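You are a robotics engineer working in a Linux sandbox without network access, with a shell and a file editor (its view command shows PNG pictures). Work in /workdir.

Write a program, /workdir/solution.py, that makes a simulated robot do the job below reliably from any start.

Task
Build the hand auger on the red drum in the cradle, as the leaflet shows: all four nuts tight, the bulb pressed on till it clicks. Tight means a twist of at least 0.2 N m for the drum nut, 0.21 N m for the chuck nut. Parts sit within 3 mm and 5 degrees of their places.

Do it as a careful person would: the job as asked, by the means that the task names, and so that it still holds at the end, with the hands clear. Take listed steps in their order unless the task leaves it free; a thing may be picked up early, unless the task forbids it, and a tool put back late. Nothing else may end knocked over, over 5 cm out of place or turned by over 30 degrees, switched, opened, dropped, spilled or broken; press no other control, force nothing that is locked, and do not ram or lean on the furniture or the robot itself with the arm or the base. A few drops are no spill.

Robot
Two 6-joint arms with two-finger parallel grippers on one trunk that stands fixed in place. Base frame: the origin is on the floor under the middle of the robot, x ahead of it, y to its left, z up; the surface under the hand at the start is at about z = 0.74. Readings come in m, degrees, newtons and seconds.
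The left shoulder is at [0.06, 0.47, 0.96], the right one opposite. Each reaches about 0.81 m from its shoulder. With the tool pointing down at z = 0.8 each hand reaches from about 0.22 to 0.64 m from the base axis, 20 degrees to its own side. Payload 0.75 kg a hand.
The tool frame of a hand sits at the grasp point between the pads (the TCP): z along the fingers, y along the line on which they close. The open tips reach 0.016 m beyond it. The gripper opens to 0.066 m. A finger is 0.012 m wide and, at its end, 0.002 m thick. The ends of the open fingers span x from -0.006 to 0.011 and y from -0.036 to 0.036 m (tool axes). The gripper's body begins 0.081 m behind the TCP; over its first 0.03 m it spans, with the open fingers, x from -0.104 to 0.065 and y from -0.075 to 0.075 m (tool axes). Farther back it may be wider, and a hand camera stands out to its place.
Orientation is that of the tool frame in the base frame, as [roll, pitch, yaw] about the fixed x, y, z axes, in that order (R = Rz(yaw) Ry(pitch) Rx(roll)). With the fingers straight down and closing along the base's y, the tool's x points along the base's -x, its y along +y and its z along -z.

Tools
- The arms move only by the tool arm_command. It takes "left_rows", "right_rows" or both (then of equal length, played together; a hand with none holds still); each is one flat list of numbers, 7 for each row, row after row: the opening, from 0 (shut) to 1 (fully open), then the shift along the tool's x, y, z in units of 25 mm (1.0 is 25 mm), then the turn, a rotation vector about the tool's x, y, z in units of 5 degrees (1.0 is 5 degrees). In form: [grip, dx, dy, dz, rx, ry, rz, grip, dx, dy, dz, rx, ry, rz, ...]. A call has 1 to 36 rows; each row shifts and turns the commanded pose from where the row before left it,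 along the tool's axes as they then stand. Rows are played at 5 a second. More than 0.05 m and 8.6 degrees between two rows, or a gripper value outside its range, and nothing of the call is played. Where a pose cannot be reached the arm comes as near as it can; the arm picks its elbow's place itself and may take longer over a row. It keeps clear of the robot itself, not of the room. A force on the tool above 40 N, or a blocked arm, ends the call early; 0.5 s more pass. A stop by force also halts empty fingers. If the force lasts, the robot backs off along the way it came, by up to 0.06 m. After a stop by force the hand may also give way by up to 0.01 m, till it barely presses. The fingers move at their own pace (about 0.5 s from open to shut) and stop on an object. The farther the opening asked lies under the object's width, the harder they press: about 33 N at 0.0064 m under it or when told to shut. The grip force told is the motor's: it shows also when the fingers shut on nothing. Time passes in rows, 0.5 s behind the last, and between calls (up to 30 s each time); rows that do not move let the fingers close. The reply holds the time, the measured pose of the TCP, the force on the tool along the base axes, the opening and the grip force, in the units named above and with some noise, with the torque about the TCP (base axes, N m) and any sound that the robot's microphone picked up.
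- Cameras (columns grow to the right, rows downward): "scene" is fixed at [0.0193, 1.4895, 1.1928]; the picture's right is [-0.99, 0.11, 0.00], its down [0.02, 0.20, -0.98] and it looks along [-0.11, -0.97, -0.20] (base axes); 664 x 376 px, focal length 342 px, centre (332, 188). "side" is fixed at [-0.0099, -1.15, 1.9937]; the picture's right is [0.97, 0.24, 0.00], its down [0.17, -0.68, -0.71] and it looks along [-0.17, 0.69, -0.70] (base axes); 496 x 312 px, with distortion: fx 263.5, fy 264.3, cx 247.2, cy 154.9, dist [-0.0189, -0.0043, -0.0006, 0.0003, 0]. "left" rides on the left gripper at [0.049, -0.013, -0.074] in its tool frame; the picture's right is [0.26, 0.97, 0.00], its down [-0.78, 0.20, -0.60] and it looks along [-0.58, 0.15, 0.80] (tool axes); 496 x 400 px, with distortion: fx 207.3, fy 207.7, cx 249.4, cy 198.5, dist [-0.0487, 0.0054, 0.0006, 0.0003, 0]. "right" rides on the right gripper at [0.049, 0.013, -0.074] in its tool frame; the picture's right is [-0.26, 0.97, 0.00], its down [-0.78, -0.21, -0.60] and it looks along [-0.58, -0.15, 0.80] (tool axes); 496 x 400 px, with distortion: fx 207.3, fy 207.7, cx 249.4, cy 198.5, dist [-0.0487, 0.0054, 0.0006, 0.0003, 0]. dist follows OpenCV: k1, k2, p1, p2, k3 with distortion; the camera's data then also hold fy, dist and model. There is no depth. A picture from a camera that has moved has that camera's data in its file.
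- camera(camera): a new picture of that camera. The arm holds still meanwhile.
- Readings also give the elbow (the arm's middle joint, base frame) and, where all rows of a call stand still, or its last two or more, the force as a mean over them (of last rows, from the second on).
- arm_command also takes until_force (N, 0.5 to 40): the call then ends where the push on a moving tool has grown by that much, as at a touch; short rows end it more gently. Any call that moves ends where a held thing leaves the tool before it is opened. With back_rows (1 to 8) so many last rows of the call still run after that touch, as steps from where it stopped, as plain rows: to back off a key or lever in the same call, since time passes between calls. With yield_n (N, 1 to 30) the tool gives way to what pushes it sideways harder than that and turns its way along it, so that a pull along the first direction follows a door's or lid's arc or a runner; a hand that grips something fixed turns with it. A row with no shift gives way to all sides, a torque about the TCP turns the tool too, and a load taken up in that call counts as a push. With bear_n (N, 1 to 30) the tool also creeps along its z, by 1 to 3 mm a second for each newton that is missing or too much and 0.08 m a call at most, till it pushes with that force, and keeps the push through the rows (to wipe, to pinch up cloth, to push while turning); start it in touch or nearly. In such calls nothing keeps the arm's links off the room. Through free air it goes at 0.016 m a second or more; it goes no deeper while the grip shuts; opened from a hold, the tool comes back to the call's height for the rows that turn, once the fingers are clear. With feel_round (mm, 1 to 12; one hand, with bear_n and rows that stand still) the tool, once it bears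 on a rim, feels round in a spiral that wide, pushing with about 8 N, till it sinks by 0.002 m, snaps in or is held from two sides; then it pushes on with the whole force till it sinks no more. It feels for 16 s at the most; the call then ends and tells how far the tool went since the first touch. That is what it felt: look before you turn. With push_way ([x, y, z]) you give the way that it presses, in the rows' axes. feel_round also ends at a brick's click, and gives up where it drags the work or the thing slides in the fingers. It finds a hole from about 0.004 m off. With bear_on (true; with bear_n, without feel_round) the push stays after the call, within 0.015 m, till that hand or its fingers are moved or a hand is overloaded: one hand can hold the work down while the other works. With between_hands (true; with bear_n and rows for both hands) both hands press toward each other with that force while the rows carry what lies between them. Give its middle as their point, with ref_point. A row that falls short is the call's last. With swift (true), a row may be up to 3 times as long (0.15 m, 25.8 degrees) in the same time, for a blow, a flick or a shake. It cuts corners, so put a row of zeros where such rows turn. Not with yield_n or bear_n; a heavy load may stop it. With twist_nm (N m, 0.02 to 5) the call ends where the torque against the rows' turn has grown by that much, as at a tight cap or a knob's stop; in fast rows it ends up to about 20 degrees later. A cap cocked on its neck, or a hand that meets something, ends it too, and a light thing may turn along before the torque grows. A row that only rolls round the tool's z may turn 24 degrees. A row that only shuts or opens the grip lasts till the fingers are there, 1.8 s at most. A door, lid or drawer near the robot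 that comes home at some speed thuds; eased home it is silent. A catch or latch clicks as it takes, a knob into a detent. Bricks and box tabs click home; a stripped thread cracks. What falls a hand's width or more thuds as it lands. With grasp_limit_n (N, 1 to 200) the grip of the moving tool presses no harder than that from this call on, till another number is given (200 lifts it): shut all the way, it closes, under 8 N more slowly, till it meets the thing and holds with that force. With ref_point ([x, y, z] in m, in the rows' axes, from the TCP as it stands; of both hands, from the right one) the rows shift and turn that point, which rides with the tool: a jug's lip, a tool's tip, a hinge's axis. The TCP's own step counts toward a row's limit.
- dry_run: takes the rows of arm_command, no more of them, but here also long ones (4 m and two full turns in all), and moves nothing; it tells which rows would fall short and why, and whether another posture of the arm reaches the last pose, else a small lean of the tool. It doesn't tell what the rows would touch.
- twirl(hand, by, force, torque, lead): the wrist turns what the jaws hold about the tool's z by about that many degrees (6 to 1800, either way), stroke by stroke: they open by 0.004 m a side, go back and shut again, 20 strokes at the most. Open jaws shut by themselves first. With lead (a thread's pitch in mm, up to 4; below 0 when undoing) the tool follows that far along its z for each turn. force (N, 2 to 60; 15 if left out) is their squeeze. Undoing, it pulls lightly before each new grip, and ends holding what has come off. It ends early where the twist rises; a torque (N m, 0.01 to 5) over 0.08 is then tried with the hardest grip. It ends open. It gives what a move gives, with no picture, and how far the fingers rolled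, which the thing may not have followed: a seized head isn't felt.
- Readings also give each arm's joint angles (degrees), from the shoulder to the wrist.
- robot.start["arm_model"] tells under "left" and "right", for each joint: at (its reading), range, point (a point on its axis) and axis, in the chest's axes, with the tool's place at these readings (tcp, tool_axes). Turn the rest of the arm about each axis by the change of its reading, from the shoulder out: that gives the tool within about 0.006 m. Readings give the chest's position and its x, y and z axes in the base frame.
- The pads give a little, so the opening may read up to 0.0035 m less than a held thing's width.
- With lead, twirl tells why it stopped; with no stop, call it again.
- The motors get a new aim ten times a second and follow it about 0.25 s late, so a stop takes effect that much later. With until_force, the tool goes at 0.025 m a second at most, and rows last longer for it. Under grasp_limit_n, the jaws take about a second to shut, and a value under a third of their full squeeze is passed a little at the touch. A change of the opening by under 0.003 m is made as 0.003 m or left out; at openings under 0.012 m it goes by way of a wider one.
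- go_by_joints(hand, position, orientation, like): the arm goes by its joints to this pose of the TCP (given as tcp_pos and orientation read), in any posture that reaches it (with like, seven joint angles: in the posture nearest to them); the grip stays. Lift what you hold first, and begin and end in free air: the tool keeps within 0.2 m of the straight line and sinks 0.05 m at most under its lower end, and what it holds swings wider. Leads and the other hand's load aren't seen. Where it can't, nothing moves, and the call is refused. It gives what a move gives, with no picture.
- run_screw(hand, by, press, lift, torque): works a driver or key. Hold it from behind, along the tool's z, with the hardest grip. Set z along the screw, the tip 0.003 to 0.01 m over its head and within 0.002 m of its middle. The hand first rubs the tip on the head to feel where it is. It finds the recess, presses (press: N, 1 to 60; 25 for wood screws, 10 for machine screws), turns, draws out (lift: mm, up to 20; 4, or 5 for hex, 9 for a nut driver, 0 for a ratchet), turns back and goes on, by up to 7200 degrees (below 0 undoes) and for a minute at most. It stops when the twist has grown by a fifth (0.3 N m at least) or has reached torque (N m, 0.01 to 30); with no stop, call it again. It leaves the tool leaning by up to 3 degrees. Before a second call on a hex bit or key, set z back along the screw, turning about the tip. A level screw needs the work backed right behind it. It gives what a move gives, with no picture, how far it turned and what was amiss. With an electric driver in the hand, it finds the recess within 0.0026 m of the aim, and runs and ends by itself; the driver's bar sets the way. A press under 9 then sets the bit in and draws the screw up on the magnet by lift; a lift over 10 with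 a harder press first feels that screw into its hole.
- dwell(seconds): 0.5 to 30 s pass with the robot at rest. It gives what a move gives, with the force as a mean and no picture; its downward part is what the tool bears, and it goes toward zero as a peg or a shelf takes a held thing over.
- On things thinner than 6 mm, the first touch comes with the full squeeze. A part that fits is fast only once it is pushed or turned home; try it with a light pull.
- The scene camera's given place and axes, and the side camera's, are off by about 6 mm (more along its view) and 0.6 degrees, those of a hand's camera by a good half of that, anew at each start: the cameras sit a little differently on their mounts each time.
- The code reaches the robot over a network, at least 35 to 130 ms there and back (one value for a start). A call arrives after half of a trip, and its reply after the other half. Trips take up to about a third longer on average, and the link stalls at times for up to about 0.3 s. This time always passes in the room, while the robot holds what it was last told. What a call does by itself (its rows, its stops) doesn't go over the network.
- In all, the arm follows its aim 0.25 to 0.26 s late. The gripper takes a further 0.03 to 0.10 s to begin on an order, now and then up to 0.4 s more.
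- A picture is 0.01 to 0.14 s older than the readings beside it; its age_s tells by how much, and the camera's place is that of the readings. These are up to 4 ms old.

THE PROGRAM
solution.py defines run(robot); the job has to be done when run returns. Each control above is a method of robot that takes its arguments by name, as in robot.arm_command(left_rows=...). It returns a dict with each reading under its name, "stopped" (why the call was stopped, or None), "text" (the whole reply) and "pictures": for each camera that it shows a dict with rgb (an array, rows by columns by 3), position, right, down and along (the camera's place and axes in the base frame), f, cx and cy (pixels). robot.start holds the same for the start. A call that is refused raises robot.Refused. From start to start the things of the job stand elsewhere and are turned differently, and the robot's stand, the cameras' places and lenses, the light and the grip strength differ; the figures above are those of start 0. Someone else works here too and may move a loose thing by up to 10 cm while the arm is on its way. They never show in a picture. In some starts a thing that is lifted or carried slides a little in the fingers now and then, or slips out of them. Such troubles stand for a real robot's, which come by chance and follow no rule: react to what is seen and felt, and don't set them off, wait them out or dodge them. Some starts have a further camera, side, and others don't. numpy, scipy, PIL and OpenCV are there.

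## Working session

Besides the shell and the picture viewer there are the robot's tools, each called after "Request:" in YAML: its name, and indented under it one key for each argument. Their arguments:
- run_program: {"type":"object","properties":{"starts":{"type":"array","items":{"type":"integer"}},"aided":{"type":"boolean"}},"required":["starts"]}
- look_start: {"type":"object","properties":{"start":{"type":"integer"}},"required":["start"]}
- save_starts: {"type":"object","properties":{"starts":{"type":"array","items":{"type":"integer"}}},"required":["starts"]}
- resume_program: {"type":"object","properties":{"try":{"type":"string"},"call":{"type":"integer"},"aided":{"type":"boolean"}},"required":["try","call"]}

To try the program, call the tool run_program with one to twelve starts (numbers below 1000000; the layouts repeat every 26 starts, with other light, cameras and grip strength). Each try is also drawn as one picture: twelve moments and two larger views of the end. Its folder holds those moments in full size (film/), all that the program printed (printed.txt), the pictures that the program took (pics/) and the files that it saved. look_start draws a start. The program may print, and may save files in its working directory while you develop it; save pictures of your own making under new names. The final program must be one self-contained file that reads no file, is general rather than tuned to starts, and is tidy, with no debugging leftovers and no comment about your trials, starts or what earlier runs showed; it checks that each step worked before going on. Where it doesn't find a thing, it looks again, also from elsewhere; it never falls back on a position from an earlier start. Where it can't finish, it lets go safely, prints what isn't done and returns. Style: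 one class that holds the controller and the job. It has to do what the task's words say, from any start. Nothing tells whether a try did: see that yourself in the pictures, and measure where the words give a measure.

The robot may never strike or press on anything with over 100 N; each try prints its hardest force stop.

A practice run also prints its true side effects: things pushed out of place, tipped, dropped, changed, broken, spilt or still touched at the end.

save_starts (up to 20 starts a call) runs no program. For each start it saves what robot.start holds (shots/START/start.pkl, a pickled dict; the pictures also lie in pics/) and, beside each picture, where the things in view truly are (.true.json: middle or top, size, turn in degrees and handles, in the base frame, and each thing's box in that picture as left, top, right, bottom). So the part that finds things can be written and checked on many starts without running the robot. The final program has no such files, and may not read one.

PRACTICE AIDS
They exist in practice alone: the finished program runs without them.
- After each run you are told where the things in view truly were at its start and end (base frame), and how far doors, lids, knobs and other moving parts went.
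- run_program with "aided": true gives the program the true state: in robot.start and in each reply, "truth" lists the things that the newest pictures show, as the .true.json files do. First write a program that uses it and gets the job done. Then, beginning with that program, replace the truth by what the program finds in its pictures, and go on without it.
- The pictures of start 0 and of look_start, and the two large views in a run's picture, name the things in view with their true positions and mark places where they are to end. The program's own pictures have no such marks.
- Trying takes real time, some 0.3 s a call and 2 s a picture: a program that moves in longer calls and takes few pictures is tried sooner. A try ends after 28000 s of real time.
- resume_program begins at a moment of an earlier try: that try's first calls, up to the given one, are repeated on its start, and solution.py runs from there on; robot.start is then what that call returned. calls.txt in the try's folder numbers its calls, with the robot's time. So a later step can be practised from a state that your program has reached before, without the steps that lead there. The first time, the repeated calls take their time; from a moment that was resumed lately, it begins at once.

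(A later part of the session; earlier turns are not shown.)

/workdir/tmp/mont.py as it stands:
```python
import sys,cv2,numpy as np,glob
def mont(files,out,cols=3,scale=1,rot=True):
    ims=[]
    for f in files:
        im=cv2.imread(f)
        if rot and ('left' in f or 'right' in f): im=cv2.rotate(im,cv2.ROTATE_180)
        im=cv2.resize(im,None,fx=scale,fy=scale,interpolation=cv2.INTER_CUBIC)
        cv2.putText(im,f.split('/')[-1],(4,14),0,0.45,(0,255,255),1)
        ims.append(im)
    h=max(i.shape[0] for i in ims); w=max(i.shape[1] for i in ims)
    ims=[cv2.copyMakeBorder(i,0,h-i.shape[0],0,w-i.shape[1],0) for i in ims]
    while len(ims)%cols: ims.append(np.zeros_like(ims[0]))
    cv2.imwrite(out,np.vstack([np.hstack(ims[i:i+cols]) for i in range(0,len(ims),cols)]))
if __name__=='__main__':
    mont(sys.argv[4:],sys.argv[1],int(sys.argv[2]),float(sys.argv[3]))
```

View /workdir/tmp/v.png

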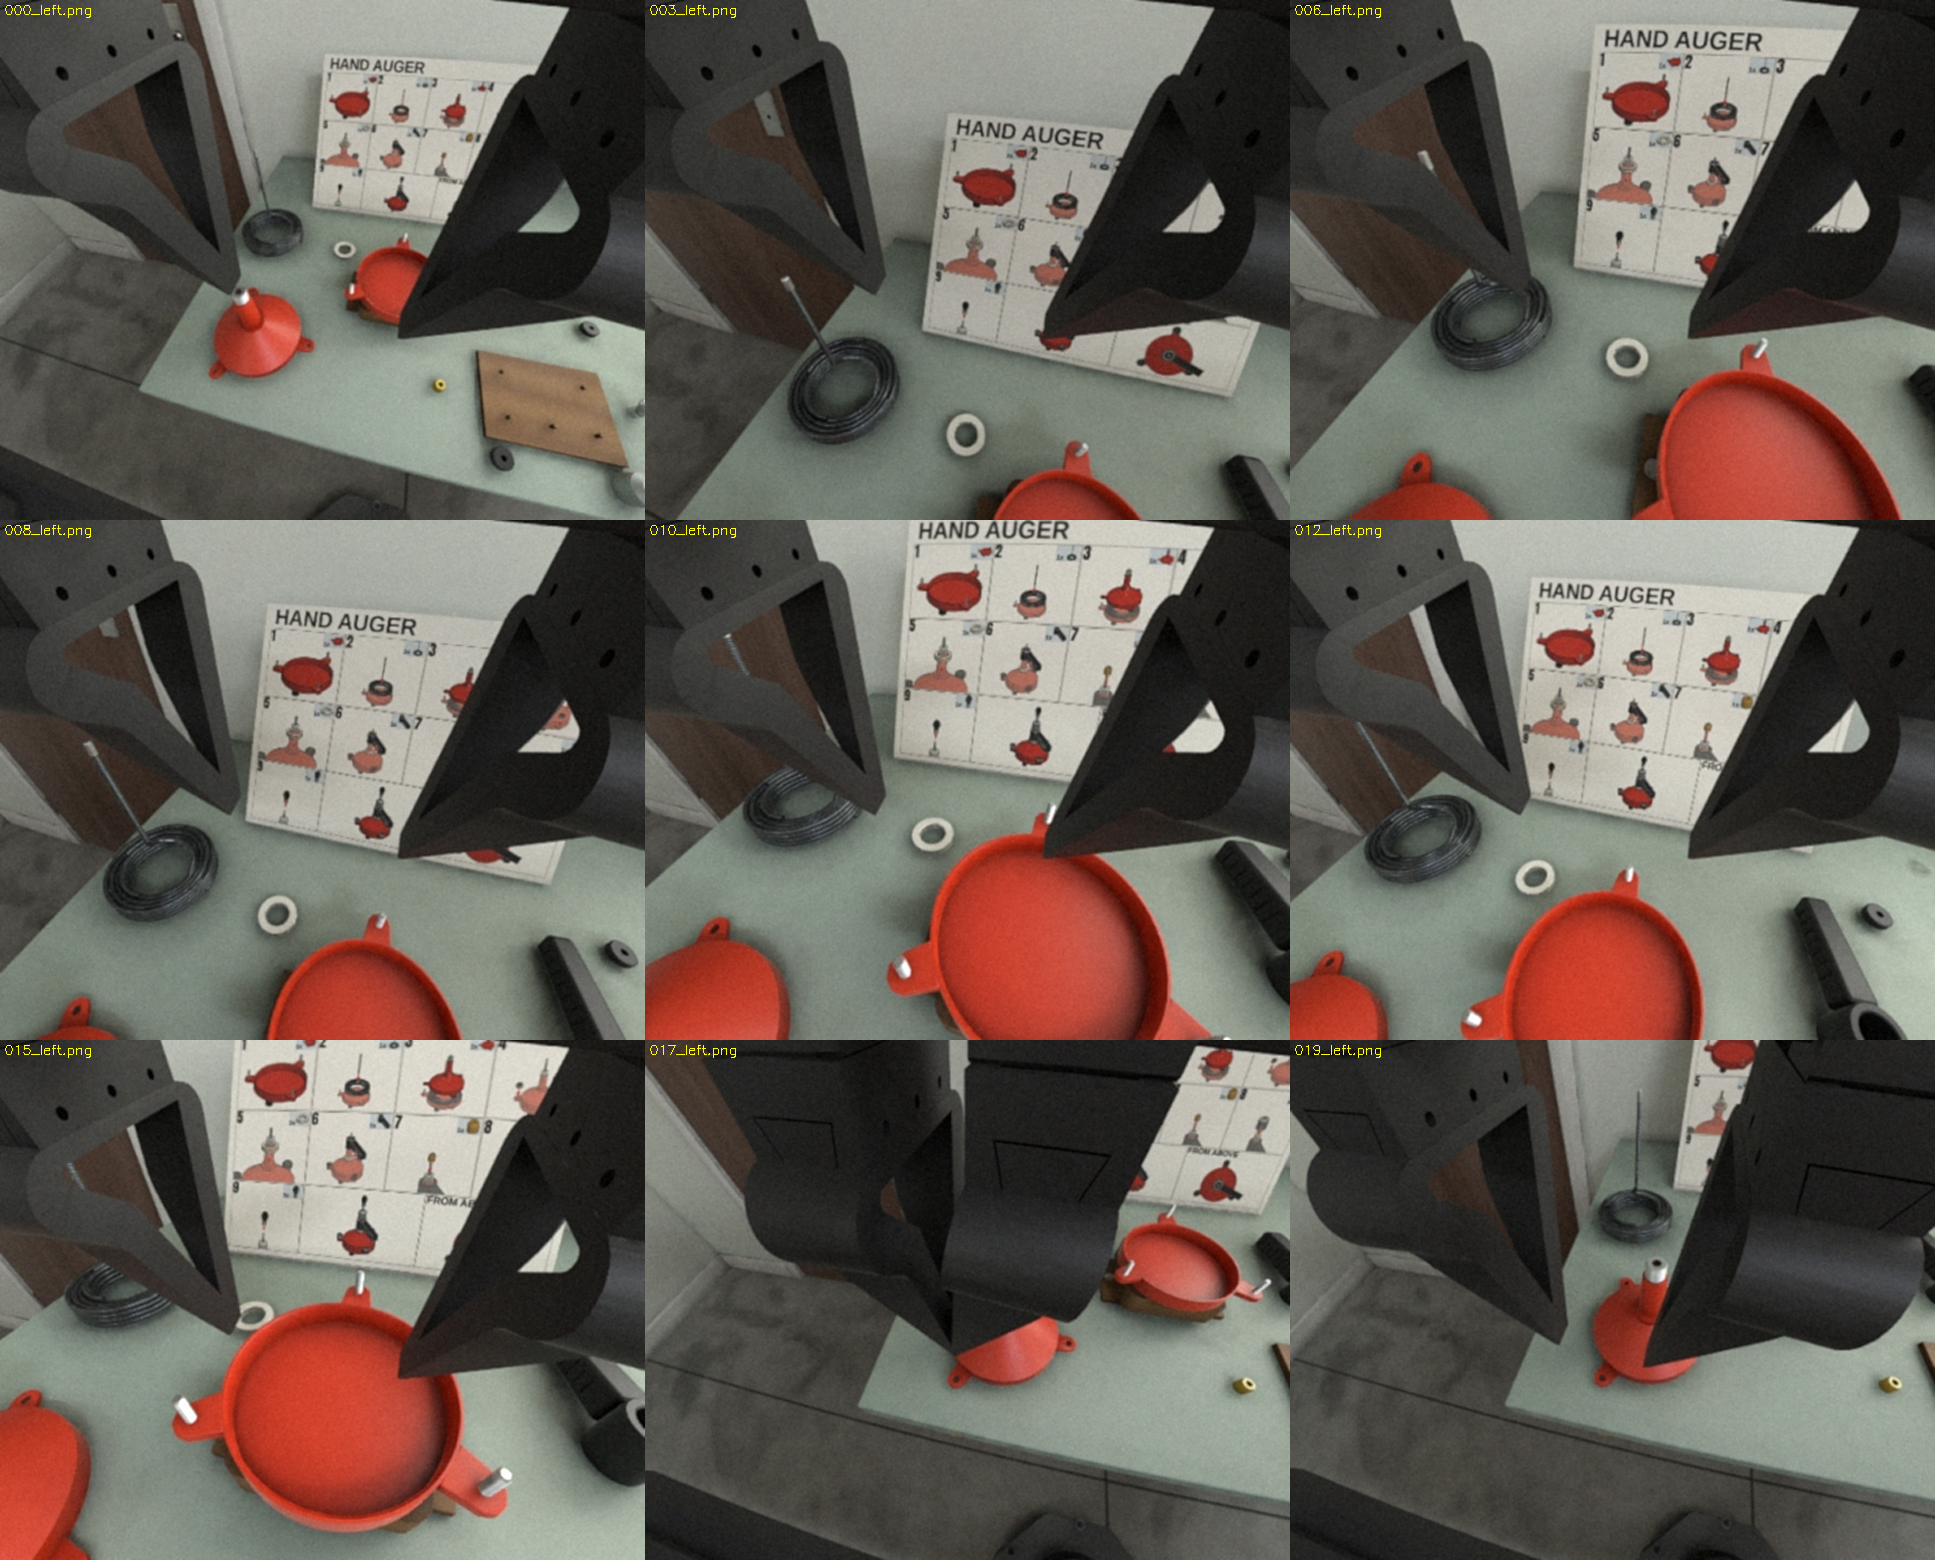

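View /workdir/runs/004_start0/film.png

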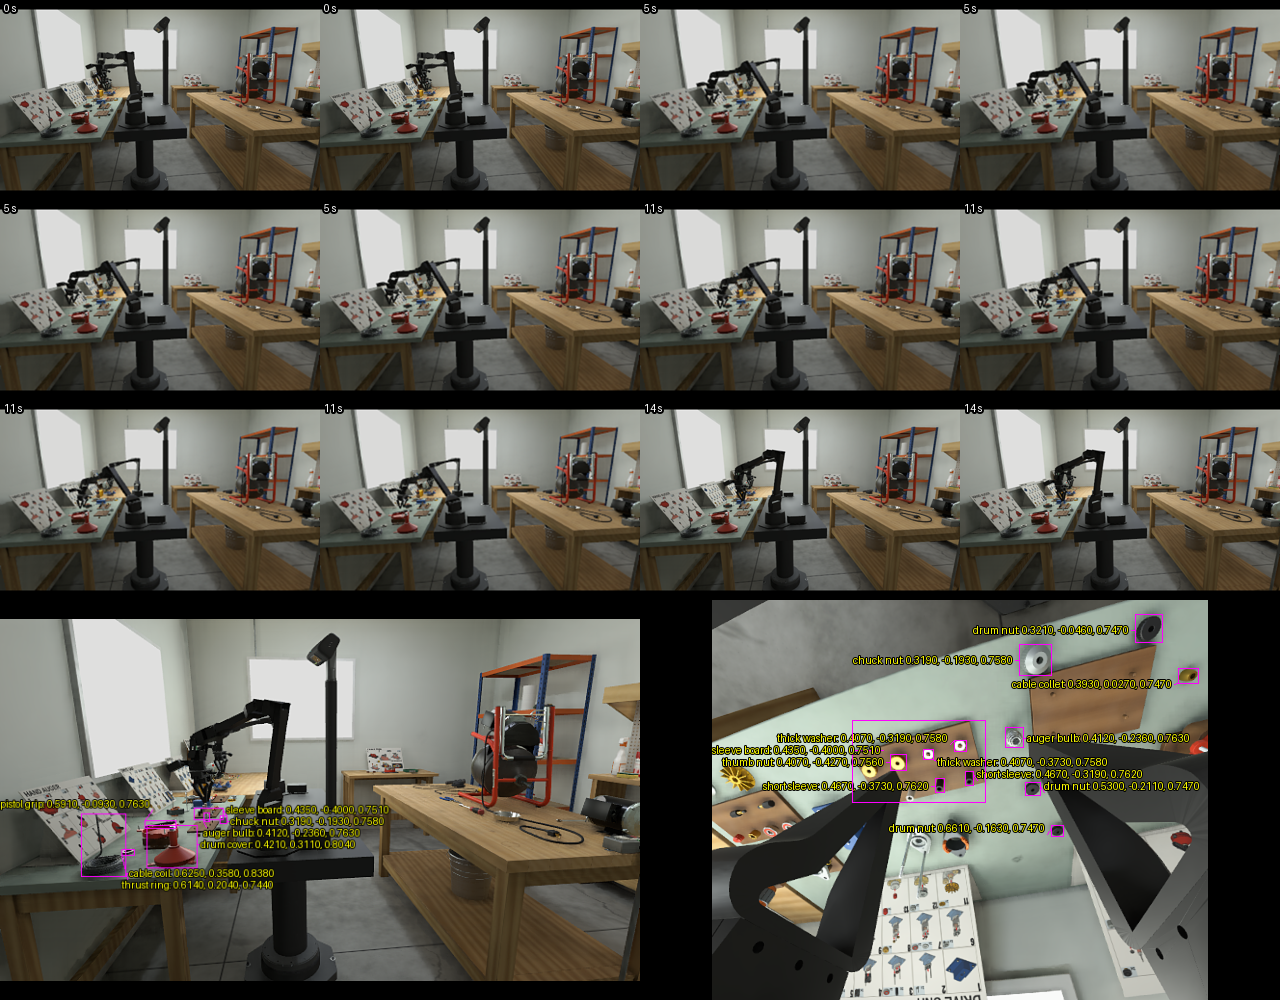

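```bash
cd /workdir; cat > tmp/k.py <<'E'
import pickle,numpy as np
from scipy.spatial.transform import Rotation as Ro
np.set_printoptions(precision=4,suppress=True)
for s in (0,3,19):
  d=pickle.load(open(f'shots/{s}/start.pkl','rb'))
  for h in ('left','right'):
    m=d['arm_model'][h]
    P=np.array(m['point']);A=np.array(m['axis']);q=np.array(m['at'])
    # take to zero config
    tcp=np.array(m['tcp']);T=np.array(m['tool_axes']).T
    for i in range(6,-1,-1):
        if i==2: continue
        R=Ro.from_rotvec(-A[i]/np.linalg.norm(A[i])*np.radians(q[i])).as_matrix()
        for j in range(i+1,7): P[j]=P[i]+R@(P[j]-P[i]);A[j]=R@A[j]
        tcp=P[i]+R@(tcp-P[i]);T=R@T
    print(h,'\n',np.hstack([P,A]),'\n',tcp,'\n',T)
E
python3 tmp/k.py
```

```text
left 
 [[ 0.06    0.47   -0.048   0.      0.     -1.    ]
 [ 0.06    0.47    0.      0.      1.      0.    ]
 [ 0.06    0.47    0.      0.      0.      0.    ]
 [ 0.1196  0.47    0.3     0.      1.      0.    ]
 [ 0.1195  0.47    0.5     0.      0.     -1.    ]
 [ 0.1196  0.47    0.5999  0.0001  1.      0.    ]
 [ 0.1195  0.47    0.7046  0.      0.     -1.    ]] 
 [0.1195 0.4699 0.7996] 
 [[ 1.      0.001  -0.0008]
 [-0.001   1.     -0.    ]
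 [ 0.0009  0.      1.    ]]
right 
 [[ 0.06   -0.47   -0.0481  0.      0.      1.    ]
 [ 0.06   -0.47    0.      0.      1.0001  0.    ]
 [ 0.06   -0.47    0.      0.      0.      0.    ]
 [ 0.1195 -0.4701  0.3     0.      1.0001 -0.    ]
 [ 0.1195 -0.47    0.5     0.      0.0001  1.    ]
 [ 0.1195 -0.47    0.6     0.0001  1.0001 -0.    ]
 [ 0.1195 -0.47    0.7047  0.      0.      1.    ]] 
 [ 0.1194 -0.47    0.7997] 
 [[ 1.     -0.0006 -0.0008]
 [ 0.0007  1.      0.    ]
 [ 0.0008 -0.      1.    ]]
left 
 [[ 0.06    0.47   -0.0481  0.      0.     -1.    ]
 [ 0.06    0.47    0.     -0.      1.      0.    ]
 [ 0.06    0.47    0.      0.      0.      0.    ]
 [ 0.1196  0.47    0.3    -0.      1.      0.    ]
 [ 0.1195  0.47    0.4999  0.     -0.     -1.    ]
 [ 0.1195  0.47    0.5999 -0.0001  1.     -0.0001]
 [ 0.1195  0.47    0.7046  0.     -0.0001 -1.    ]] 
 [0.1194 0.47   0.7996] 
 [[ 1.      0.0006 -0.0008]
 [-0.0006  1.      0.0001]
 [ 0.0007 -0.0001  1.    ]]
right 
 [[ 0.06   -0.47   -0.048   0.      0.      1.    ]
 [ 0.06   -0.47    0.      0.0001  1.      0.    ]
 [ 0.06   -0.47    0.      0.      0.      0.    ]
 [ 0.1195 -0.47    0.3     0.0001  1.     -0.    ]
 [ 0.1195 -0.47    0.5001 -0.      0.      1.    ]
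 [ 0.1195 -0.47    0.6     0.      1.     -0.    ]
 [ 0.1196 -0.47    0.7048 -0.0001 -0.      1.    ]] 
 [ 0.1194 -0.47    0.7998] 
 [[ 1.     -0.0008 -0.0009]
 [ 0.0008  1.     -0.    ]
 [ 0.0009  0.      1.    ]]
left 
 [[ 0.06    0.47   -0.0481  0.      0.     -1.    ]
 [ 0.06    0.47    0.     -0.      1.      0.    ]
 [ 0.06    0.47    0.      0.      0.      0.    ]
 [ 0.1196  0.47    0.3    -0.      1.     -0.    ]
 [ 0.1196  0.47    0.5     0.      0.     -1.    ]
 [ 0.1195  0.47    0.6001 -0.0001  1.     -0.    ]
 [ 0.1196  0.47    0.7049  0.      0.0001 -1.    ]] 
 [0.1195 0.47   0.7999] 
 [[ 1.      0.0007 -0.0008]
 [-0.0007  1.     -0.0001]
 [ 0.0008  0.0001  1.    ]]
right 
 [[ 0.06   -0.47   -0.0481  0.      0.      1.    ]
 [ 0.06   -0.47    0.      0.      1.      0.    ]
 [ 0.06   -0.47    0.      0.      0.      0.    ]
 [ 0.1196 -0.47    0.3     0.      1.     -0.    ]
 [ 0.1196 -0.47    0.4999  0.     -0.      1.    ]
 [ 0.1195 -0.47    0.5999  0.      1.      0.    ]
 [ 0.1195 -0.47    0.7047 -0.     -0.      1.    ]] 
 [ 0.1194 -0.47    0.7997] 
 [[ 1.     -0.0009 -0.0008]
 [ 0.0008  1.     -0.    ]
 [ 0.0008  0.      1.    ]]
```

```bash
cd /workdir; mkdir -p dev; cat > dev/base.py <<'E'
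import numpy as np, pickle, cv2
from scipy.spatial.transform import Rotation as Ro
np.set_printoptions(precision=4, suppress=True, linewidth=160)
def RM(o): return Ro.from_euler('xyz', o, degrees=True).as_matrix()
DOWN = np.diag([-1., 1., -1.])
def rot(ax, a): return Ro.from_euler(ax, a, degrees=True).as_matrix()
def rv(R): return np.degrees(Ro.from_matrix(R).as_rotvec())
SH = {'left': np.array([0.06, 0.47, 0.96]), 'right': np.array([0.06, -0.47, 0.96])}
L1, L2, L3, A1 = np.hypot(0.0595, 0.3), 0.3, 0.1997, np.degrees(np.arctan2(0.0595, 0.3))
def ik(h, p, R):
    w = np.asarray(p) - R[:, 2] * L3 - SH[h]
    sg = -1 if h == 'left' else 1
    az = np.degrees(np.arctan2(w[1], w[0])); r = np.hypot(w[0], w[1]); d = np.linalg.norm(w)
    c = (d * d - L1 * L1 - L2 * L2) / (2 * L1 * L2)
    if abs(c) > 1: return None
    e = np.arccos(c)
    q2 = np.degrees(np.arctan2(r, w[2]) - np.arctan2(L2 * np.sin(e), L1 + L2 * np.cos(e))) - A1
    q4 = np.degrees(e) + A1
    M = (rot('z', az) @ rot('y', q2 + q4)).T @ R
    a, b, c = Ro.from_matrix(M).as_euler('ZYZ', degrees=True)
    return np.array([sg * az, q2, q4, sg * a, b, sg * c])
def ok(h, p, R):
    q = ik(h, p, R)
    return q is not None and q[1] < 68 and q[2] > 25 and q[2] < 170 and abs(q[3]) < 170 and q[4] < 123 and abs(q[5]) < 170
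def frame(az, tilt, roll=0):
    """tool leaning outwards by tilt from the vertical, towards azimuth az"""
    return rot('z', az) @ rot('y', -tilt) @ DOWN @ rot('z', roll)
def azim(h, p): return np.degrees(np.arctan2(p[1] - SH[h][1], p[0] - SH[h][0]))

class C:
    def __init__(s, robot):
        s.r = robot; s.last = robot.start
        s.cmd = {h: s.pose(h) for h in ('left', 'right')}
        s.grip = {h: min(1., s.last[h + '_opening'] / 0.066) for h in ('left', 'right')}
        s.log = []
    def pose(s, h): return np.array(s.last[h + '_tcp_pos']), RM(s.last[h + '_orientation'])
    def move(s, h, p, R, grip=None, step=0.04, hold=0, quiet=False, **kw):
        if grip is not None: s.grip[h] = grip
        p0, R0 = s.cmd[h]; p = np.array(p, float)
        if not ok(h, p, R): print('NOT OK', h, p, ik(h, p, R))
        v = rv(R0.T @ R)
        n = int(max(1, np.ceil(np.linalg.norm(p - p0) / step), np.ceil(np.linalg.norm(v) / 8)))
        rows = []; Rc = R0
        for i in range(n):
            rows += [s.grip[h], *(Rc.T @ (p - p0) / n / 0.025), *(v / n / 5)]
            Rc = Rc @ Ro.from_rotvec(np.radians(v) / n).as_matrix()
        rows += [s.grip[h], 0, 0, 0, 0, 0, 0] * hold
        s.last = s.r.arm_command(**{h + '_rows': [float(x) for x in rows]}, **kw)
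        s.cmd[h] = (p, R)
        pm, Rm = s.pose(h)
        if not quiet: print(h, 'cmd', p.round(4), 'err mm', ((pm - p) * 1000).round(1), 'rot', rv(Rm @ R.T).round(2), s.last['stopped'], s.last[h + '_force'], s.last['clock'], 'open', s.last[h + '_opening'])
    def pic(s, h):
        r = s.r.camera(camera=h)
        p = r['pictures'][h]
        s.log.append(dict(hand=h, pic=p, truth=r.get('truth'), last={k: v for k, v in s.last.items() if k not in ('pictures',)}))
        return p
    def save(s): pickle.dump(s.log, open('log.pkl', 'wb'))
E
cat > dev/e1.py <<'E'
def run(robot):
    c = C(robot)
    c.move('right', [0.33, -0.35, 1.0], DOWN)
    h = 'left'
    c.move(h, [0.55, 0.22, 1.0], frame(-20, 45))
    for p, az, t in (([0.70, 0.22, 0.96], -15, 55), ([0.71, 0.14, 0.96], -20, 55), ([0.70, 0.07, 0.96], -25, 55), ([0.68, 0.03, 0.94], -30, 55),
                     ([0.68, 0.04, 0.88], -30, 55), ([0.69, 0.10, 0.88], -25, 55),([0.69, 0.17, 0.88], -20, 55), ([0.66, 0.06, 0.86], -25, 45), ([0.66, 0.12, 0.86], -25, 45)):
        c.move(h, p, frame(az, t)); c.pic(h)
    c.save()
E
cat dev/base.py dev/e1.py > solution.py
python3 - <<'E'
import json,numpy as np,cv2
exec(open('/workdir/dev/base.py').read())
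# leaflet corners by triangulation
def ray(f,u,v):
    j=json.load(open(f)); u,v=495-u,399-v
    x=cv2.undistortPoints(np.array([[[u,v]]],float),np.array([[j['f'],0,j['cx']],[0,j['fy'],j['cy']],[0,0,1]]),np.array(j['dist']))[0,0]
    d=x[0]*np.array(j['right'])+x[1]*np.array(j['down'])+np.array(j['along']);return np.array(j['position']),d/np.linalg.norm(d)
def tri(rs):
    A=sum(np.eye(3)-np.outer(d,d) for o,d in rs);b=sum((np.eye(3)-np.outer(d,d))@o for o,d in rs);return np.linalg.solve(A,b)
D='/workdir/runs/004_start0/pics/'
print(tri([ray(D+'000_left.json',325/1.3,55/1.3),ray(D+'003_left.json',(948-645)/1.3,113/1.3),ray(D+'006_left.json',(1596-1290)/1.3,24/1.3)]))
print(tri([ray(D+'000_left.json',313/1.3,207/1.3),ray(D+'003_left.json',(922-645)/1.3,331/1.3),ray(D+'006_left.json',(1574-1290)/1.3,266/1.3)]))
for p, az, t in (([0.70, 0.22, 0.96], -15, 55), ([0.71, 0.14, 0.96], -20, 55), ([0.70, 0.07, 0.96], -25, 55), ([0.68, 0.03, 0.94], -30, 55),
                     ([0.68, 0.04, 0.88], -30, 55), ([0.69, 0.10, 0.88], -25, 55),([0.69, 0.17, 0.88], -20, 55), ([0.66, 0.06, 0.86], -25, 45), ([0.66, 0.12, 0.86], -25, 45)):
    print(ik('left',p,frame(az,t)))
E
```

```text
[0.8468 0.3017 0.9879]
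[0.7474 0.3084 0.6942]
[ 23.3084  39.213   66.3087 -19.4201  20.855   23.0226]
[ 28.9079  50.2118  45.8578 -14.6624  30.0734  17.8951]
[ 33.9344  63.0222  20.9554 -10.9864  41.8779  13.3775]
[36.8284 66.8373 17.1848 -8.4554 41.4803 10.284 ]
[ 36.0532  63.5814  35.1709 -11.035   26.8267  13.3528]
[ 31.9863  55.4247  51.3757 -17.6004  19.239   20.694 ]
[ 27.131   47.6516  66.6733 -28.4282  12.3338  31.9761]
[ 36.5819  61.4666  38.0924 -13.7024  36.8207  19.2898]
[ 31.5941  51.29    58.1762 -10.6309  26.1139  14.2399]
```

Request:
run_program:
  starts: [0]
  aided: true

```text
start 0: the program ran to its end; ended at 15 s after 20 calls; force stops 0; side effects: none; picture: runs/005_start0/film.png
truly, at the start (base frame, m): cable coil middle [0.625, 0.358, 0.838], turned -96.0 degrees; drum cover middle [0.421, 0.311, 0.804], turned -60.0 degrees; thrust ring middle [0.614, 0.204, 0.744], turned 58.0 degrees; pistol grip middle [0.591, -0.093, 0.763], turned 2.0 degrees; cable collet middle [0.393, 0.027, 0.747], turned 149.0 degrees; drum nut middle [0.321, -0.046, 0.747], turned -125.0 degrees; drum nut middle [0.661, -0.163, 0.747], turned 102.0 degrees; drum nut middle [0.53, -0.211, 0.747], turned -40.0 degrees; chuck nut middle [0.319, -0.193, 0.758], turned 10.0 degrees; auger bulb middle [0.412, -0.236, 0.763], turned 11.0 degrees; auger parts board middle [0.4, -0.115, 0.749], turned -90.0 degrees; auger drum middle [0.538, 0.1, 0.787], turned -90.0 degrees; thick washer middle [0.407, -0.319, 0.758], turned -90.0 degrees; thick washer middle [0.407, -0.373, 0.758], turned -90.0 degrees; sleeve board middle [0.435, -0.4, 0.751], turned -90.0 degrees; thumb nut middle [0.407, -0.427, 0.756], turned -90.0 degrees
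truly, at the end (base frame, m): cable coil middle [0.625, 0.358, 0.838], turned -96.0 degrees; drum cover middle [0.421, 0.311, 0.804], turned -60.0 degrees; thrust ring middle [0.614, 0.204, 0.744], turned 58.0 degrees; pistol grip middle [0.591, -0.093, 0.763], turned 2.0 degrees; cable collet middle [0.393, 0.027, 0.747], turned 149.0 degrees; drum nut middle [0.321, -0.046, 0.747], turned -125.0 degrees; drum nut middle [0.661, -0.163, 0.747], turned 102.0 degrees; drum nut middle [0.53, -0.211, 0.747], turned -40.0 degrees; chuck nut middle [0.319, -0.193, 0.758], turned 10.0 degrees; auger bulb middle [0.412, -0.236, 0.763], turned 11.0 degrees; auger drum middle [0.538, 0.1, 0.787], turned -90.0 degrees; leaflet middle [0.83, 0.092, 0.873], turned -89.0 degrees; thick washer middle [0.407, -0.373, 0.758], turned -90.0 degrees; thick washer middle [0.407, -0.319, 0.758], turned -90.0 degrees; thumb nut middle [0.407, -0.427, 0.756], turned -90.0 degrees; short sleeve middle [0.467, -0.373, 0.762], turned -90.0 degrees
right cmd [ 0.33 -0.35  1.  ] err mm [ 0.7  4.2 -2.8] rot [0.2 0.8 0.1] None [9.4, 5.5, 2.6] 2.0 open 0.066
left cmd [0.55 0.22 1.  ] err mm [-0.2 -2.5  7.2] rot [-0.53  0.19  0.33] None [2.6, -1.3, 4.1] 4.0 open 0.066
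left cmd [0.7  0.22 0.96] err mm [-6.6 -1.7 -0.1] rot [-0.27  0.79 -0.05] None [-14.9, 7.2, -1.3] 5.3 open 0.066
left cmd [0.71 0.14 0.96] err mm [-1.8  1.3 -1.9] rot [-0.17  0.38  0.19] None [-20.5, 12.6, -2.1] 6.8 open 0.066
NOT OK left [0.7  0.07 0.96] [ 33.9344  63.0222  20.9554 -10.9864  41.8779  13.3775]
left cmd [0.7  0.07 0.96] err mm [-0.6 -1.3 -0.2] rot [0.01 0.44 0.15] None [-9.1, 6.9, 0.4] 8.1 open 0.066
NOT OK left [0.68 0.03 0.94] [36.8284 66.8373 17.1848 -8.4554 41.4803 10.284 ]
left cmd [0.68 0.03 0.94] err mm [0.1 0.2 4.8] rot [-0.45  0.03 -0.07] None [-1.6, 0.5, 2.6] 9.1 open 0.066
left cmd [0.68 0.04 0.88] err mm [ -2.6   0.2 -31.3] rot [ 1.15  2.22 -0.26] None [23.7, -19.4, -5.5] 10.2 open 0.066
left cmd [0.69 0.1  0.88] err mm [ -2.3  -1.5 -28.2] rot [ 1.13  2.12 -0.14] None [20.2, -15.6, -5.9] 11.4 open 0.066
left cmd [0.69 0.17 0.88] err mm [ -1.1  -4.3 -26.3] rot [ 0.61  2.01 -0.16] None [15.9, -9.6, -6.6] 12.5 open 0.066
left cmd [0.66 0.06 0.86] err mm [ 0.5 -1.4  0.6] rot [-0.06  0.03  0.13] None [-19.4, 14.6, 0.6] 13.7 open 0.066
left cmd [0.66 0.12 0.86] err mm [ -1.5  -0.6 -26.8] rot [ 0.84  2.15 -0.14] None [18.3, -12.4, -4.7] 14.8 open 0.066
```

```bash
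cd /workdir; python3 tmp/mont.py tmp/v.png 3 1.3 $(ls runs/005_start0/pics/*left.png | tail -9); ls runs/005_start0; python3 -c "
import pickle
L=pickle.load(open('runs/005_start0/log.pkl','rb'))
print(L[3]['truth']); print(L[3]['last'])"
```

```text
calls.txt
film
film.png
log.pkl
pics
printed.txt
solution.py
[{'name': 'cable coil', 'centre': [0.625, 0.358, 0.838], 'size': [0.127, 0.127, 0.196], 'yaw': -96.0, 'tilt': 0, 'foot_top_z': [0.74, 0.936]}, {'name': 'drum cover', 'centre': [0.421, 0.311, 0.804], 'size': [0.164, 0.161, 0.128], 'yaw': -60.0, 'tilt': 0, 'foot_top_z': [0.74, 0.868]}, {'name': 'thrust ring', 'centre': [0.614, 0.204, 0.744], 'size': [0.042, 0.042, 0.009], 'yaw': 58.0, 'tilt': 0, 'foot_top_z': [0.74, 0.749]}, {'name': 'pistol grip', 'centre': [0.591, -0.093, 0.763], 'size': [0.134, 0.039, 0.046], 'yaw': 2.0, 'tilt': 0, 'foot_top_z': [0.74, 0.786]}, {'name': 'cable collet', 'centre': [0.393, 0.027, 0.747], 'size': [0.016, 0.016, 0.014], 'yaw': 149.0, 'tilt': 0, 'foot_top_z': [0.74, 0.754]}, {'name': 'drum nut', 'centre': [0.321, -0.046, 0.747], 'size': [0.025, 0.025, 0.015], 'yaw': -125.0, 'tilt': 0, 'foot_top_z': [0.74, 0.755]}, {'name': 'drum nut', 'centre': [0.661, -0.163, 0.747], 'size': [0.025, 0.025, 0.015], 'yaw': 102.0, 'tilt': 0, 'foot_top_z': [0.74, 0.755]}, {'name': 'drum nut', 'centre': [0.53, -0.211, 0.747], 'size': [0.025, 0.025, 0.015], 'yaw': -40.0, 'tilt': 0, 'foot_top_z': [0.74, 0.755]}, {'name': 'chuck nut', 'centre': [0.319, -0.193, 0.758], 'size': [0.032, 0.032, 0.036], 'yaw': 10.0, 'tilt': 0, 'foot_top_z': [0.74, 0.776]}, {'name': 'auger bulb', 'centre': [0.412, -0.236, 0.763], 'size': [0.024, 0.024, 0.047], 'yaw': 11.0, 'tilt': 0, 'foot_top_z': [0.74, 0.787]}, {'name': 'leaflet', 'centre': [0.83, 0.092, 0.873], 'size': [0.42, 0.193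, 0.265], 'yaw': -89.0, 'tilt': 0, 'foot_top_z': [0.74, 1.005]}, {'name': 'auger drum', 'centre': [0.538, 0.1, 0.787], 'size': [0.164, 0.161, 0.07], 'yaw': -90.0, 'tilt': 0, 'foot_top_z': [0.752, 0.822]}, {'name': 'thick washer', 'centre': [0.407, -0.373, 0.758], 'size': [0.018, 0.018, 0.002], 'yaw': -90.0, 'tilt': 0, 'foot_top_z': [0.757, 0.759]}, {'name': 'thick washer', 'centre': [0.407, -0.319, 0.758], 'size': [0.018, 0.018, 0.002], 'yaw': -90.0, 'tilt': 0, 'foot_top_z': [0.757, 0.759]}, {'name': 'thumb nut', 'centre': [0.407, -0.427, 0.756], 'size': [0.025, 0.025, 0.015], 'yaw': -90.0, 'tilt': 0, 'foot_top_z': [0.749, 0.764]}, {'name': 'sleeve board', 'centre': [0.435, -0.4, 0.751], 'size': [0.21, 0.116, 0.023], 'yaw': -90.0, 'tilt': 0, 'foot_top_z': [0.74, 0.763]}]
{'stopped': None, 'text': "clock: 9.1\nleft_tcp_pos: [0.6801, 0.0302, 0.9448]\nleft_orientation: [-179.3, 55.2, 150.5]\nleft_force: [-1.6, 0.5, 2.6]\nleft_ft_torque: [0.22, 0.12, 0.11]\nleft_opening: 0.066\nleft_grip_force: 0.1\nleft_joint angles: [36.7, 67.1, 0.0, 15.8, -7.7, 42.4, 9.8]\nleft_elbow: [0.3001, 0.291, 1.0219]\nright_tcp_pos: [0.33, -0.3475, 0.9972]\nright_orientation: [179.7, -0.8, 180.0]\nright_force: [6.4, 4.2, 0.0]\nright_ft_torque: [-0.14, 0.11, 0.01]\nright_opening: 0.066\nright_grip_force: 0.0\nright_joint angles: [24.0, -10.0, 0.0, 113.3, 0.6, 77.3, 23.7]\nright_elbow: [0.0658, -0.467, 1.266]\nleft joints allow a turn about the tool's z of: [0.0, 0.0]\nchest position: [-0.0, 0.0001, 0.9602]\nchest axes: [[1.0, 0.0, 0.0], [0.0, 1.0, 0.0], [0.0, 0.0, 1.0]]", 'clock': 9.1, 'left_tcp_pos': [0.6801, 0.0302, 0.9448], 'left_orientation': [-179.3, 55.2, 150.5], 'left_force': [-1.6, 0.5, 2.6], 'left_ft_torque': [0.22, 0.12, 0.11], 'left_opening': 0.066, 'left_grip_force': 0.1, 'left_joint angles':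 [36.7, 67.1, 0.0, 15.8, -7.7, 42.4, 9.8], 'left_elbow': [0.3001, 0.291, 1.0219], 'right_tcp_pos': [0.33, -0.3475, 0.9972], 'right_orientation': [179.7, -0.8, 180.0], 'right_force': [6.4, 4.2, 0.0], 'right_ft_torque': [-0.14, 0.11, 0.01], 'right_opening': 0.066, 'right_grip_force': 0.0, 'right_joint angles': [24.0, -10.0, 0.0, 113.3, 0.6, 77.3, 23.7], 'right_elbow': [0.0658, -0.467, 1.266], "left joints allow a turn about the tool's z of": [0.0, 0.0], 'chest position': [-0.0, 0.0001, 0.9602], 'chest axes': [[1.0, 0.0, 0.0], [0.0, 1.0, 0.0], [0.0, 0.0, 1.0]], 'truth': [{'name': 'cable coil', 'centre': [0.625, 0.358, 0.838], 'size': [0.127, 0.127, 0.196], 'yaw': -96.0, 'tilt': 0, 'foot_top_z': [0.74, 0.936]}, {'name': 'drum cover', 'centre': [0.421, 0.311, 0.804], 'size': [0.164, 0.161, 0.128], 'yaw': -60.0, 'tilt': 0, 'foot_top_z': [0.74, 0.868]}, {'name': 'thrust ring', 'centre': [0.614, 0.204, 0.744], 'size': [0.042, 0.042, 0.009], 'yaw': 58.0, 'tilt': 0, 'foot_top_z': [0.74, 0.749]}, {'name': 'pistol grip', 'centre': [0.591, -0.093, 0.763], 'size': [0.134, 0.039, 0.046], 'yaw': 2.0, 'tilt': 0, 'foot_top_z': [0.74, 0.786]}, {'name': 'cable collet', 'centre': [0.393, 0.027, 0.747], 'size': [0.016, 0.016, 0.014], 'yaw': 149.0, 'tilt': 0, 'foot_top_z': [0.74, 0.754]}, {'name': 'drum nut', 'centre': [0.321, -0.046, 0.747], 'size': [0.025, 0.025, 0.015], 'yaw': -125.0, 'tilt': 0, 'foot_top_z': [0.74, 0.755]}, {'name': 'drum nut', 'centre': [0.661, -0.163, 0.747], 'size': [0.025, 0.025, 0.015], 'yaw': 102.0, 'tilt': 0, 'foot_top_z': [0.74, 0.755]}, {'name': 'drum nut', 'centre': [0.53, -0.211, 0.747], 'size': [0.025, 0.025, 0.015], 'yaw': -40.0, 'tilt': 0, 'foot_top_z': [0.74, 0.755]}, {'name': 'chuck nut', 'centre': [0.319, -0.193, 0.758], 'size': [0.032, 0.032, 0.036], 'yaw':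 10.0, 'tilt': 0, 'foot_top_z': [0.74, 0.776]}, {'name': 'auger bulb', 'centre': [0.412, -0.236, 0.763], 'size': [0.024, 0.024, 0.047], 'yaw': 11.0, 'tilt': 0, 'foot_top_z': [0.74, 0.787]}, {'name': 'leaflet', 'centre': [0.83, 0.092, 0.873], 'size': [0.42, 0.193, 0.265], 'yaw': -89.0, 'tilt': 0, 'foot_top_z': [0.74, 1.005]}, {'name': 'auger drum', 'centre': [0.538, 0.1, 0.787], 'size': [0.164, 0.161, 0.07], 'yaw': -90.0, 'tilt': 0, 'foot_top_z': [0.752, 0.822]}, {'name': 'thick washer', 'centre': [0.407, -0.373, 0.758], 'size': [0.018, 0.018, 0.002], 'yaw': -90.0, 'tilt': 0, 'foot_top_z': [0.757, 0.759]}, {'name': 'thick washer', 'centre': [0.407, -0.319, 0.758], 'size': [0.018, 0.018, 0.002], 'yaw': -90.0, 'tilt': 0, 'foot_top_z': [0.757, 0.759]}, {'name': 'thumb nut', 'centre': [0.407, -0.427, 0.756], 'size': [0.025, 0.025, 0.015], 'yaw': -90.0, 'tilt': 0, 'foot_top_z': [0.749, 0.764]}, {'name': 'sleeve board', 'centre': [0.435, -0.4, 0.751], 'size': [0.21, 0.116, 0.023], 'yaw': -90.0, 'tilt': 0, 'foot_top_z': [0.74, 0.763]}]}
```

View /workdir/tmp/v.png

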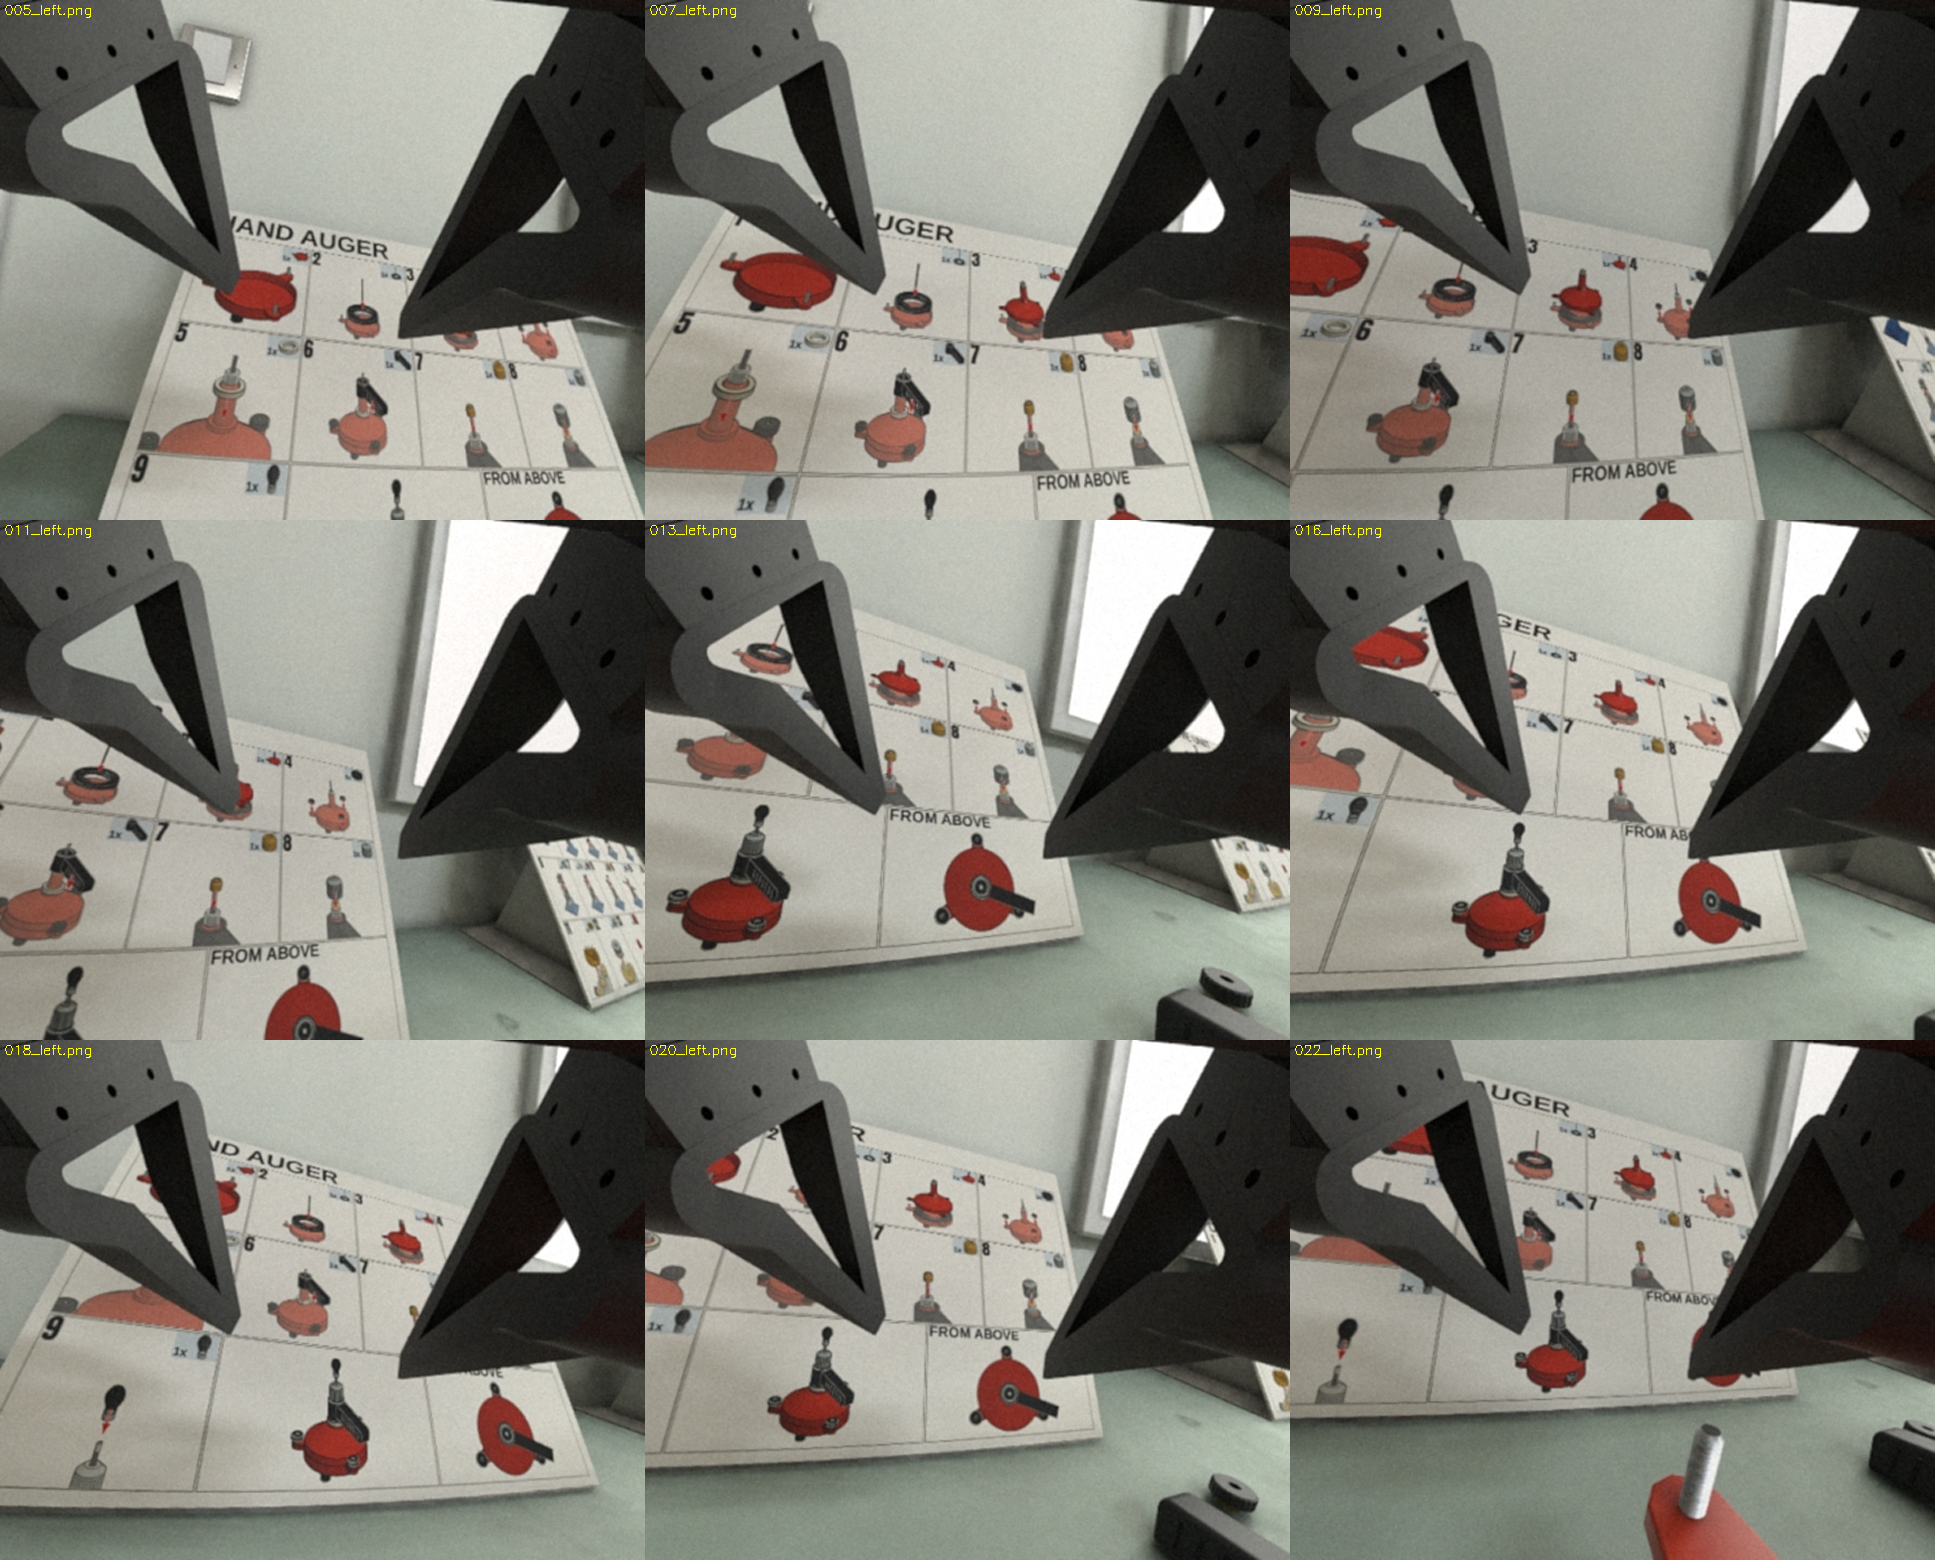

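```bash
cd /workdir; cat >> dev/base.py <<'E'
    def goto(s, h, p, R, it=2, **kw):
        p = np.array(p, float)
        s.move(h, p, R, quiet=True, **kw)
        for i in range(it):
            pm, Rm = s.pose(h)
            if np.linalg.norm(pm - p) < 0.004: break
            s.move(h, s.cmd[h][0] + 0.8 * (p - pm), R, quiet=True)
        print('goto', h, p, ((s.pose(h)[0] - p) * 1000).round(1))
    def view(s, h, t, tilt, dist, daz=0, up=0.0):
        t = np.array(t, float)
        R = frame(azim(h, t) + daz, tilt)
        s.goto(h, t - R[:, 2] * dist + [0, 0, up], R); s.pic(h)
E
cat > dev/e1.py <<'E'
def run(robot):
    c = C(robot)
    c.move('right', [0.33, -0.35, 1.0], DOWN)
    h = 'left'
    c.move(h, [0.55, 0.22, 1.0], frame(-20, 45))
    for p, az, t in (([0.73, 0.20, 0.93], -15, 50), ([0.73, 0.14, 0.90], -20, 55), ([0.715, 0.06, 0.89], -28, 60), ([0.71, 0.10, 0.86], -25, 60)):
        c.goto(h, p, frame(az, t)); c.pic(h)
    c.move(h, [0.55, 0.22, 1.0], frame(-20, 45))
    # coil
    c.move(h, [0.50, 0.36, 1.0], frame(-15, 45))
    c.view(h, [0.625, 0.358, 0.92], 60, 0.04)
    c.view(h, [0.625, 0.358, 0.92], 60, 0.06, 30)
    c.view(h, [0.625, 0.358, 0.80], 30, 0.08, 0)
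    c.view(h, [0.625, 0.358, 0.76], 30, 0.07, 0)
    c.view(h, [0.625, 0.358, 0.76], 30, 0.07, 50)
    c.move(h, [0.52, 0.33, 0.95], frame(-15, 30))
    c.view(h, [0.614, 0.204, 0.745], 20, 0.05)
    c.move(h, [0.52, 0.25, 0.95], frame(-15, 30))
    # cover
    c.move(h, [0.40, 0.31, 0.98], frame(-15, 10))
    c.view(h, [0.415, 0.30, 0.87], 0, 0.05)
    c.view(h, [0.415, 0.30, 0.87], 30, 0.04)
    c.view(h, [0.415, 0.30, 0.85], 55, 0.06)
    c.view(h, [0.415, 0.30, 0.80], 45, 0.10)
    c.move(h, [0.40, 0.25, 0.98], frame(-15, 10))
    # drum
    c.view(h, [0.525, 0.1, 0.80], 20, 0.10)
    c.view(h, [0.485, 0.17, 0.81], 30, 0.05)
    c.view(h, [0.485, 0.03, 0.81], 40, 0.04)
    c.view(h, [0.47, 0.1, 0.77], 45, 0.05, -20)
    c.view(h, [0.393, 0.027, 0.75], 35, 0.03)
    c.move(h, [0.35, 0.25, 0.98], frame(-15, 10))
    h = 'right'
    c.view(h, [0.319, -0.193, 0.76], 0, 0.05)
    c.view(h, [0.319, -0.193, 0.76], 25, 0.04, up=0.01)
    c.move(h, [0.35, -0.25, 0.86], frame(35, 10))
    c.view(h, [0.412, -0.236, 0.77], 0, 0.05)
    c.view(h, [0.412, -0.236, 0.77], 40, 0.03, up=0.01)
    c.move(h, [0.45, -0.25, 0.86], frame(35, 10))
    c.view(h, [0.53, -0.211, 0.75], 0, 0.04)
    c.view(h, [0.53, -0.211, 0.75], 45, 0.03, up=0.01)
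    c.move(h, [0.52, -0.18, 0.86], frame(35, 20))
    c.view(h, [0.56, -0.093, 0.78], 20, 0.05)
    c.view(h, [0.59, -0.093, 0.77], 45, 0.05, up=0.01)
    c.view(h, [0.40, -0.115, 0.76], 20, 0.07, up=0.01)
    c.save()
E
cat dev/base.py dev/e1.py > solution.py
```

```text
(no output)
```

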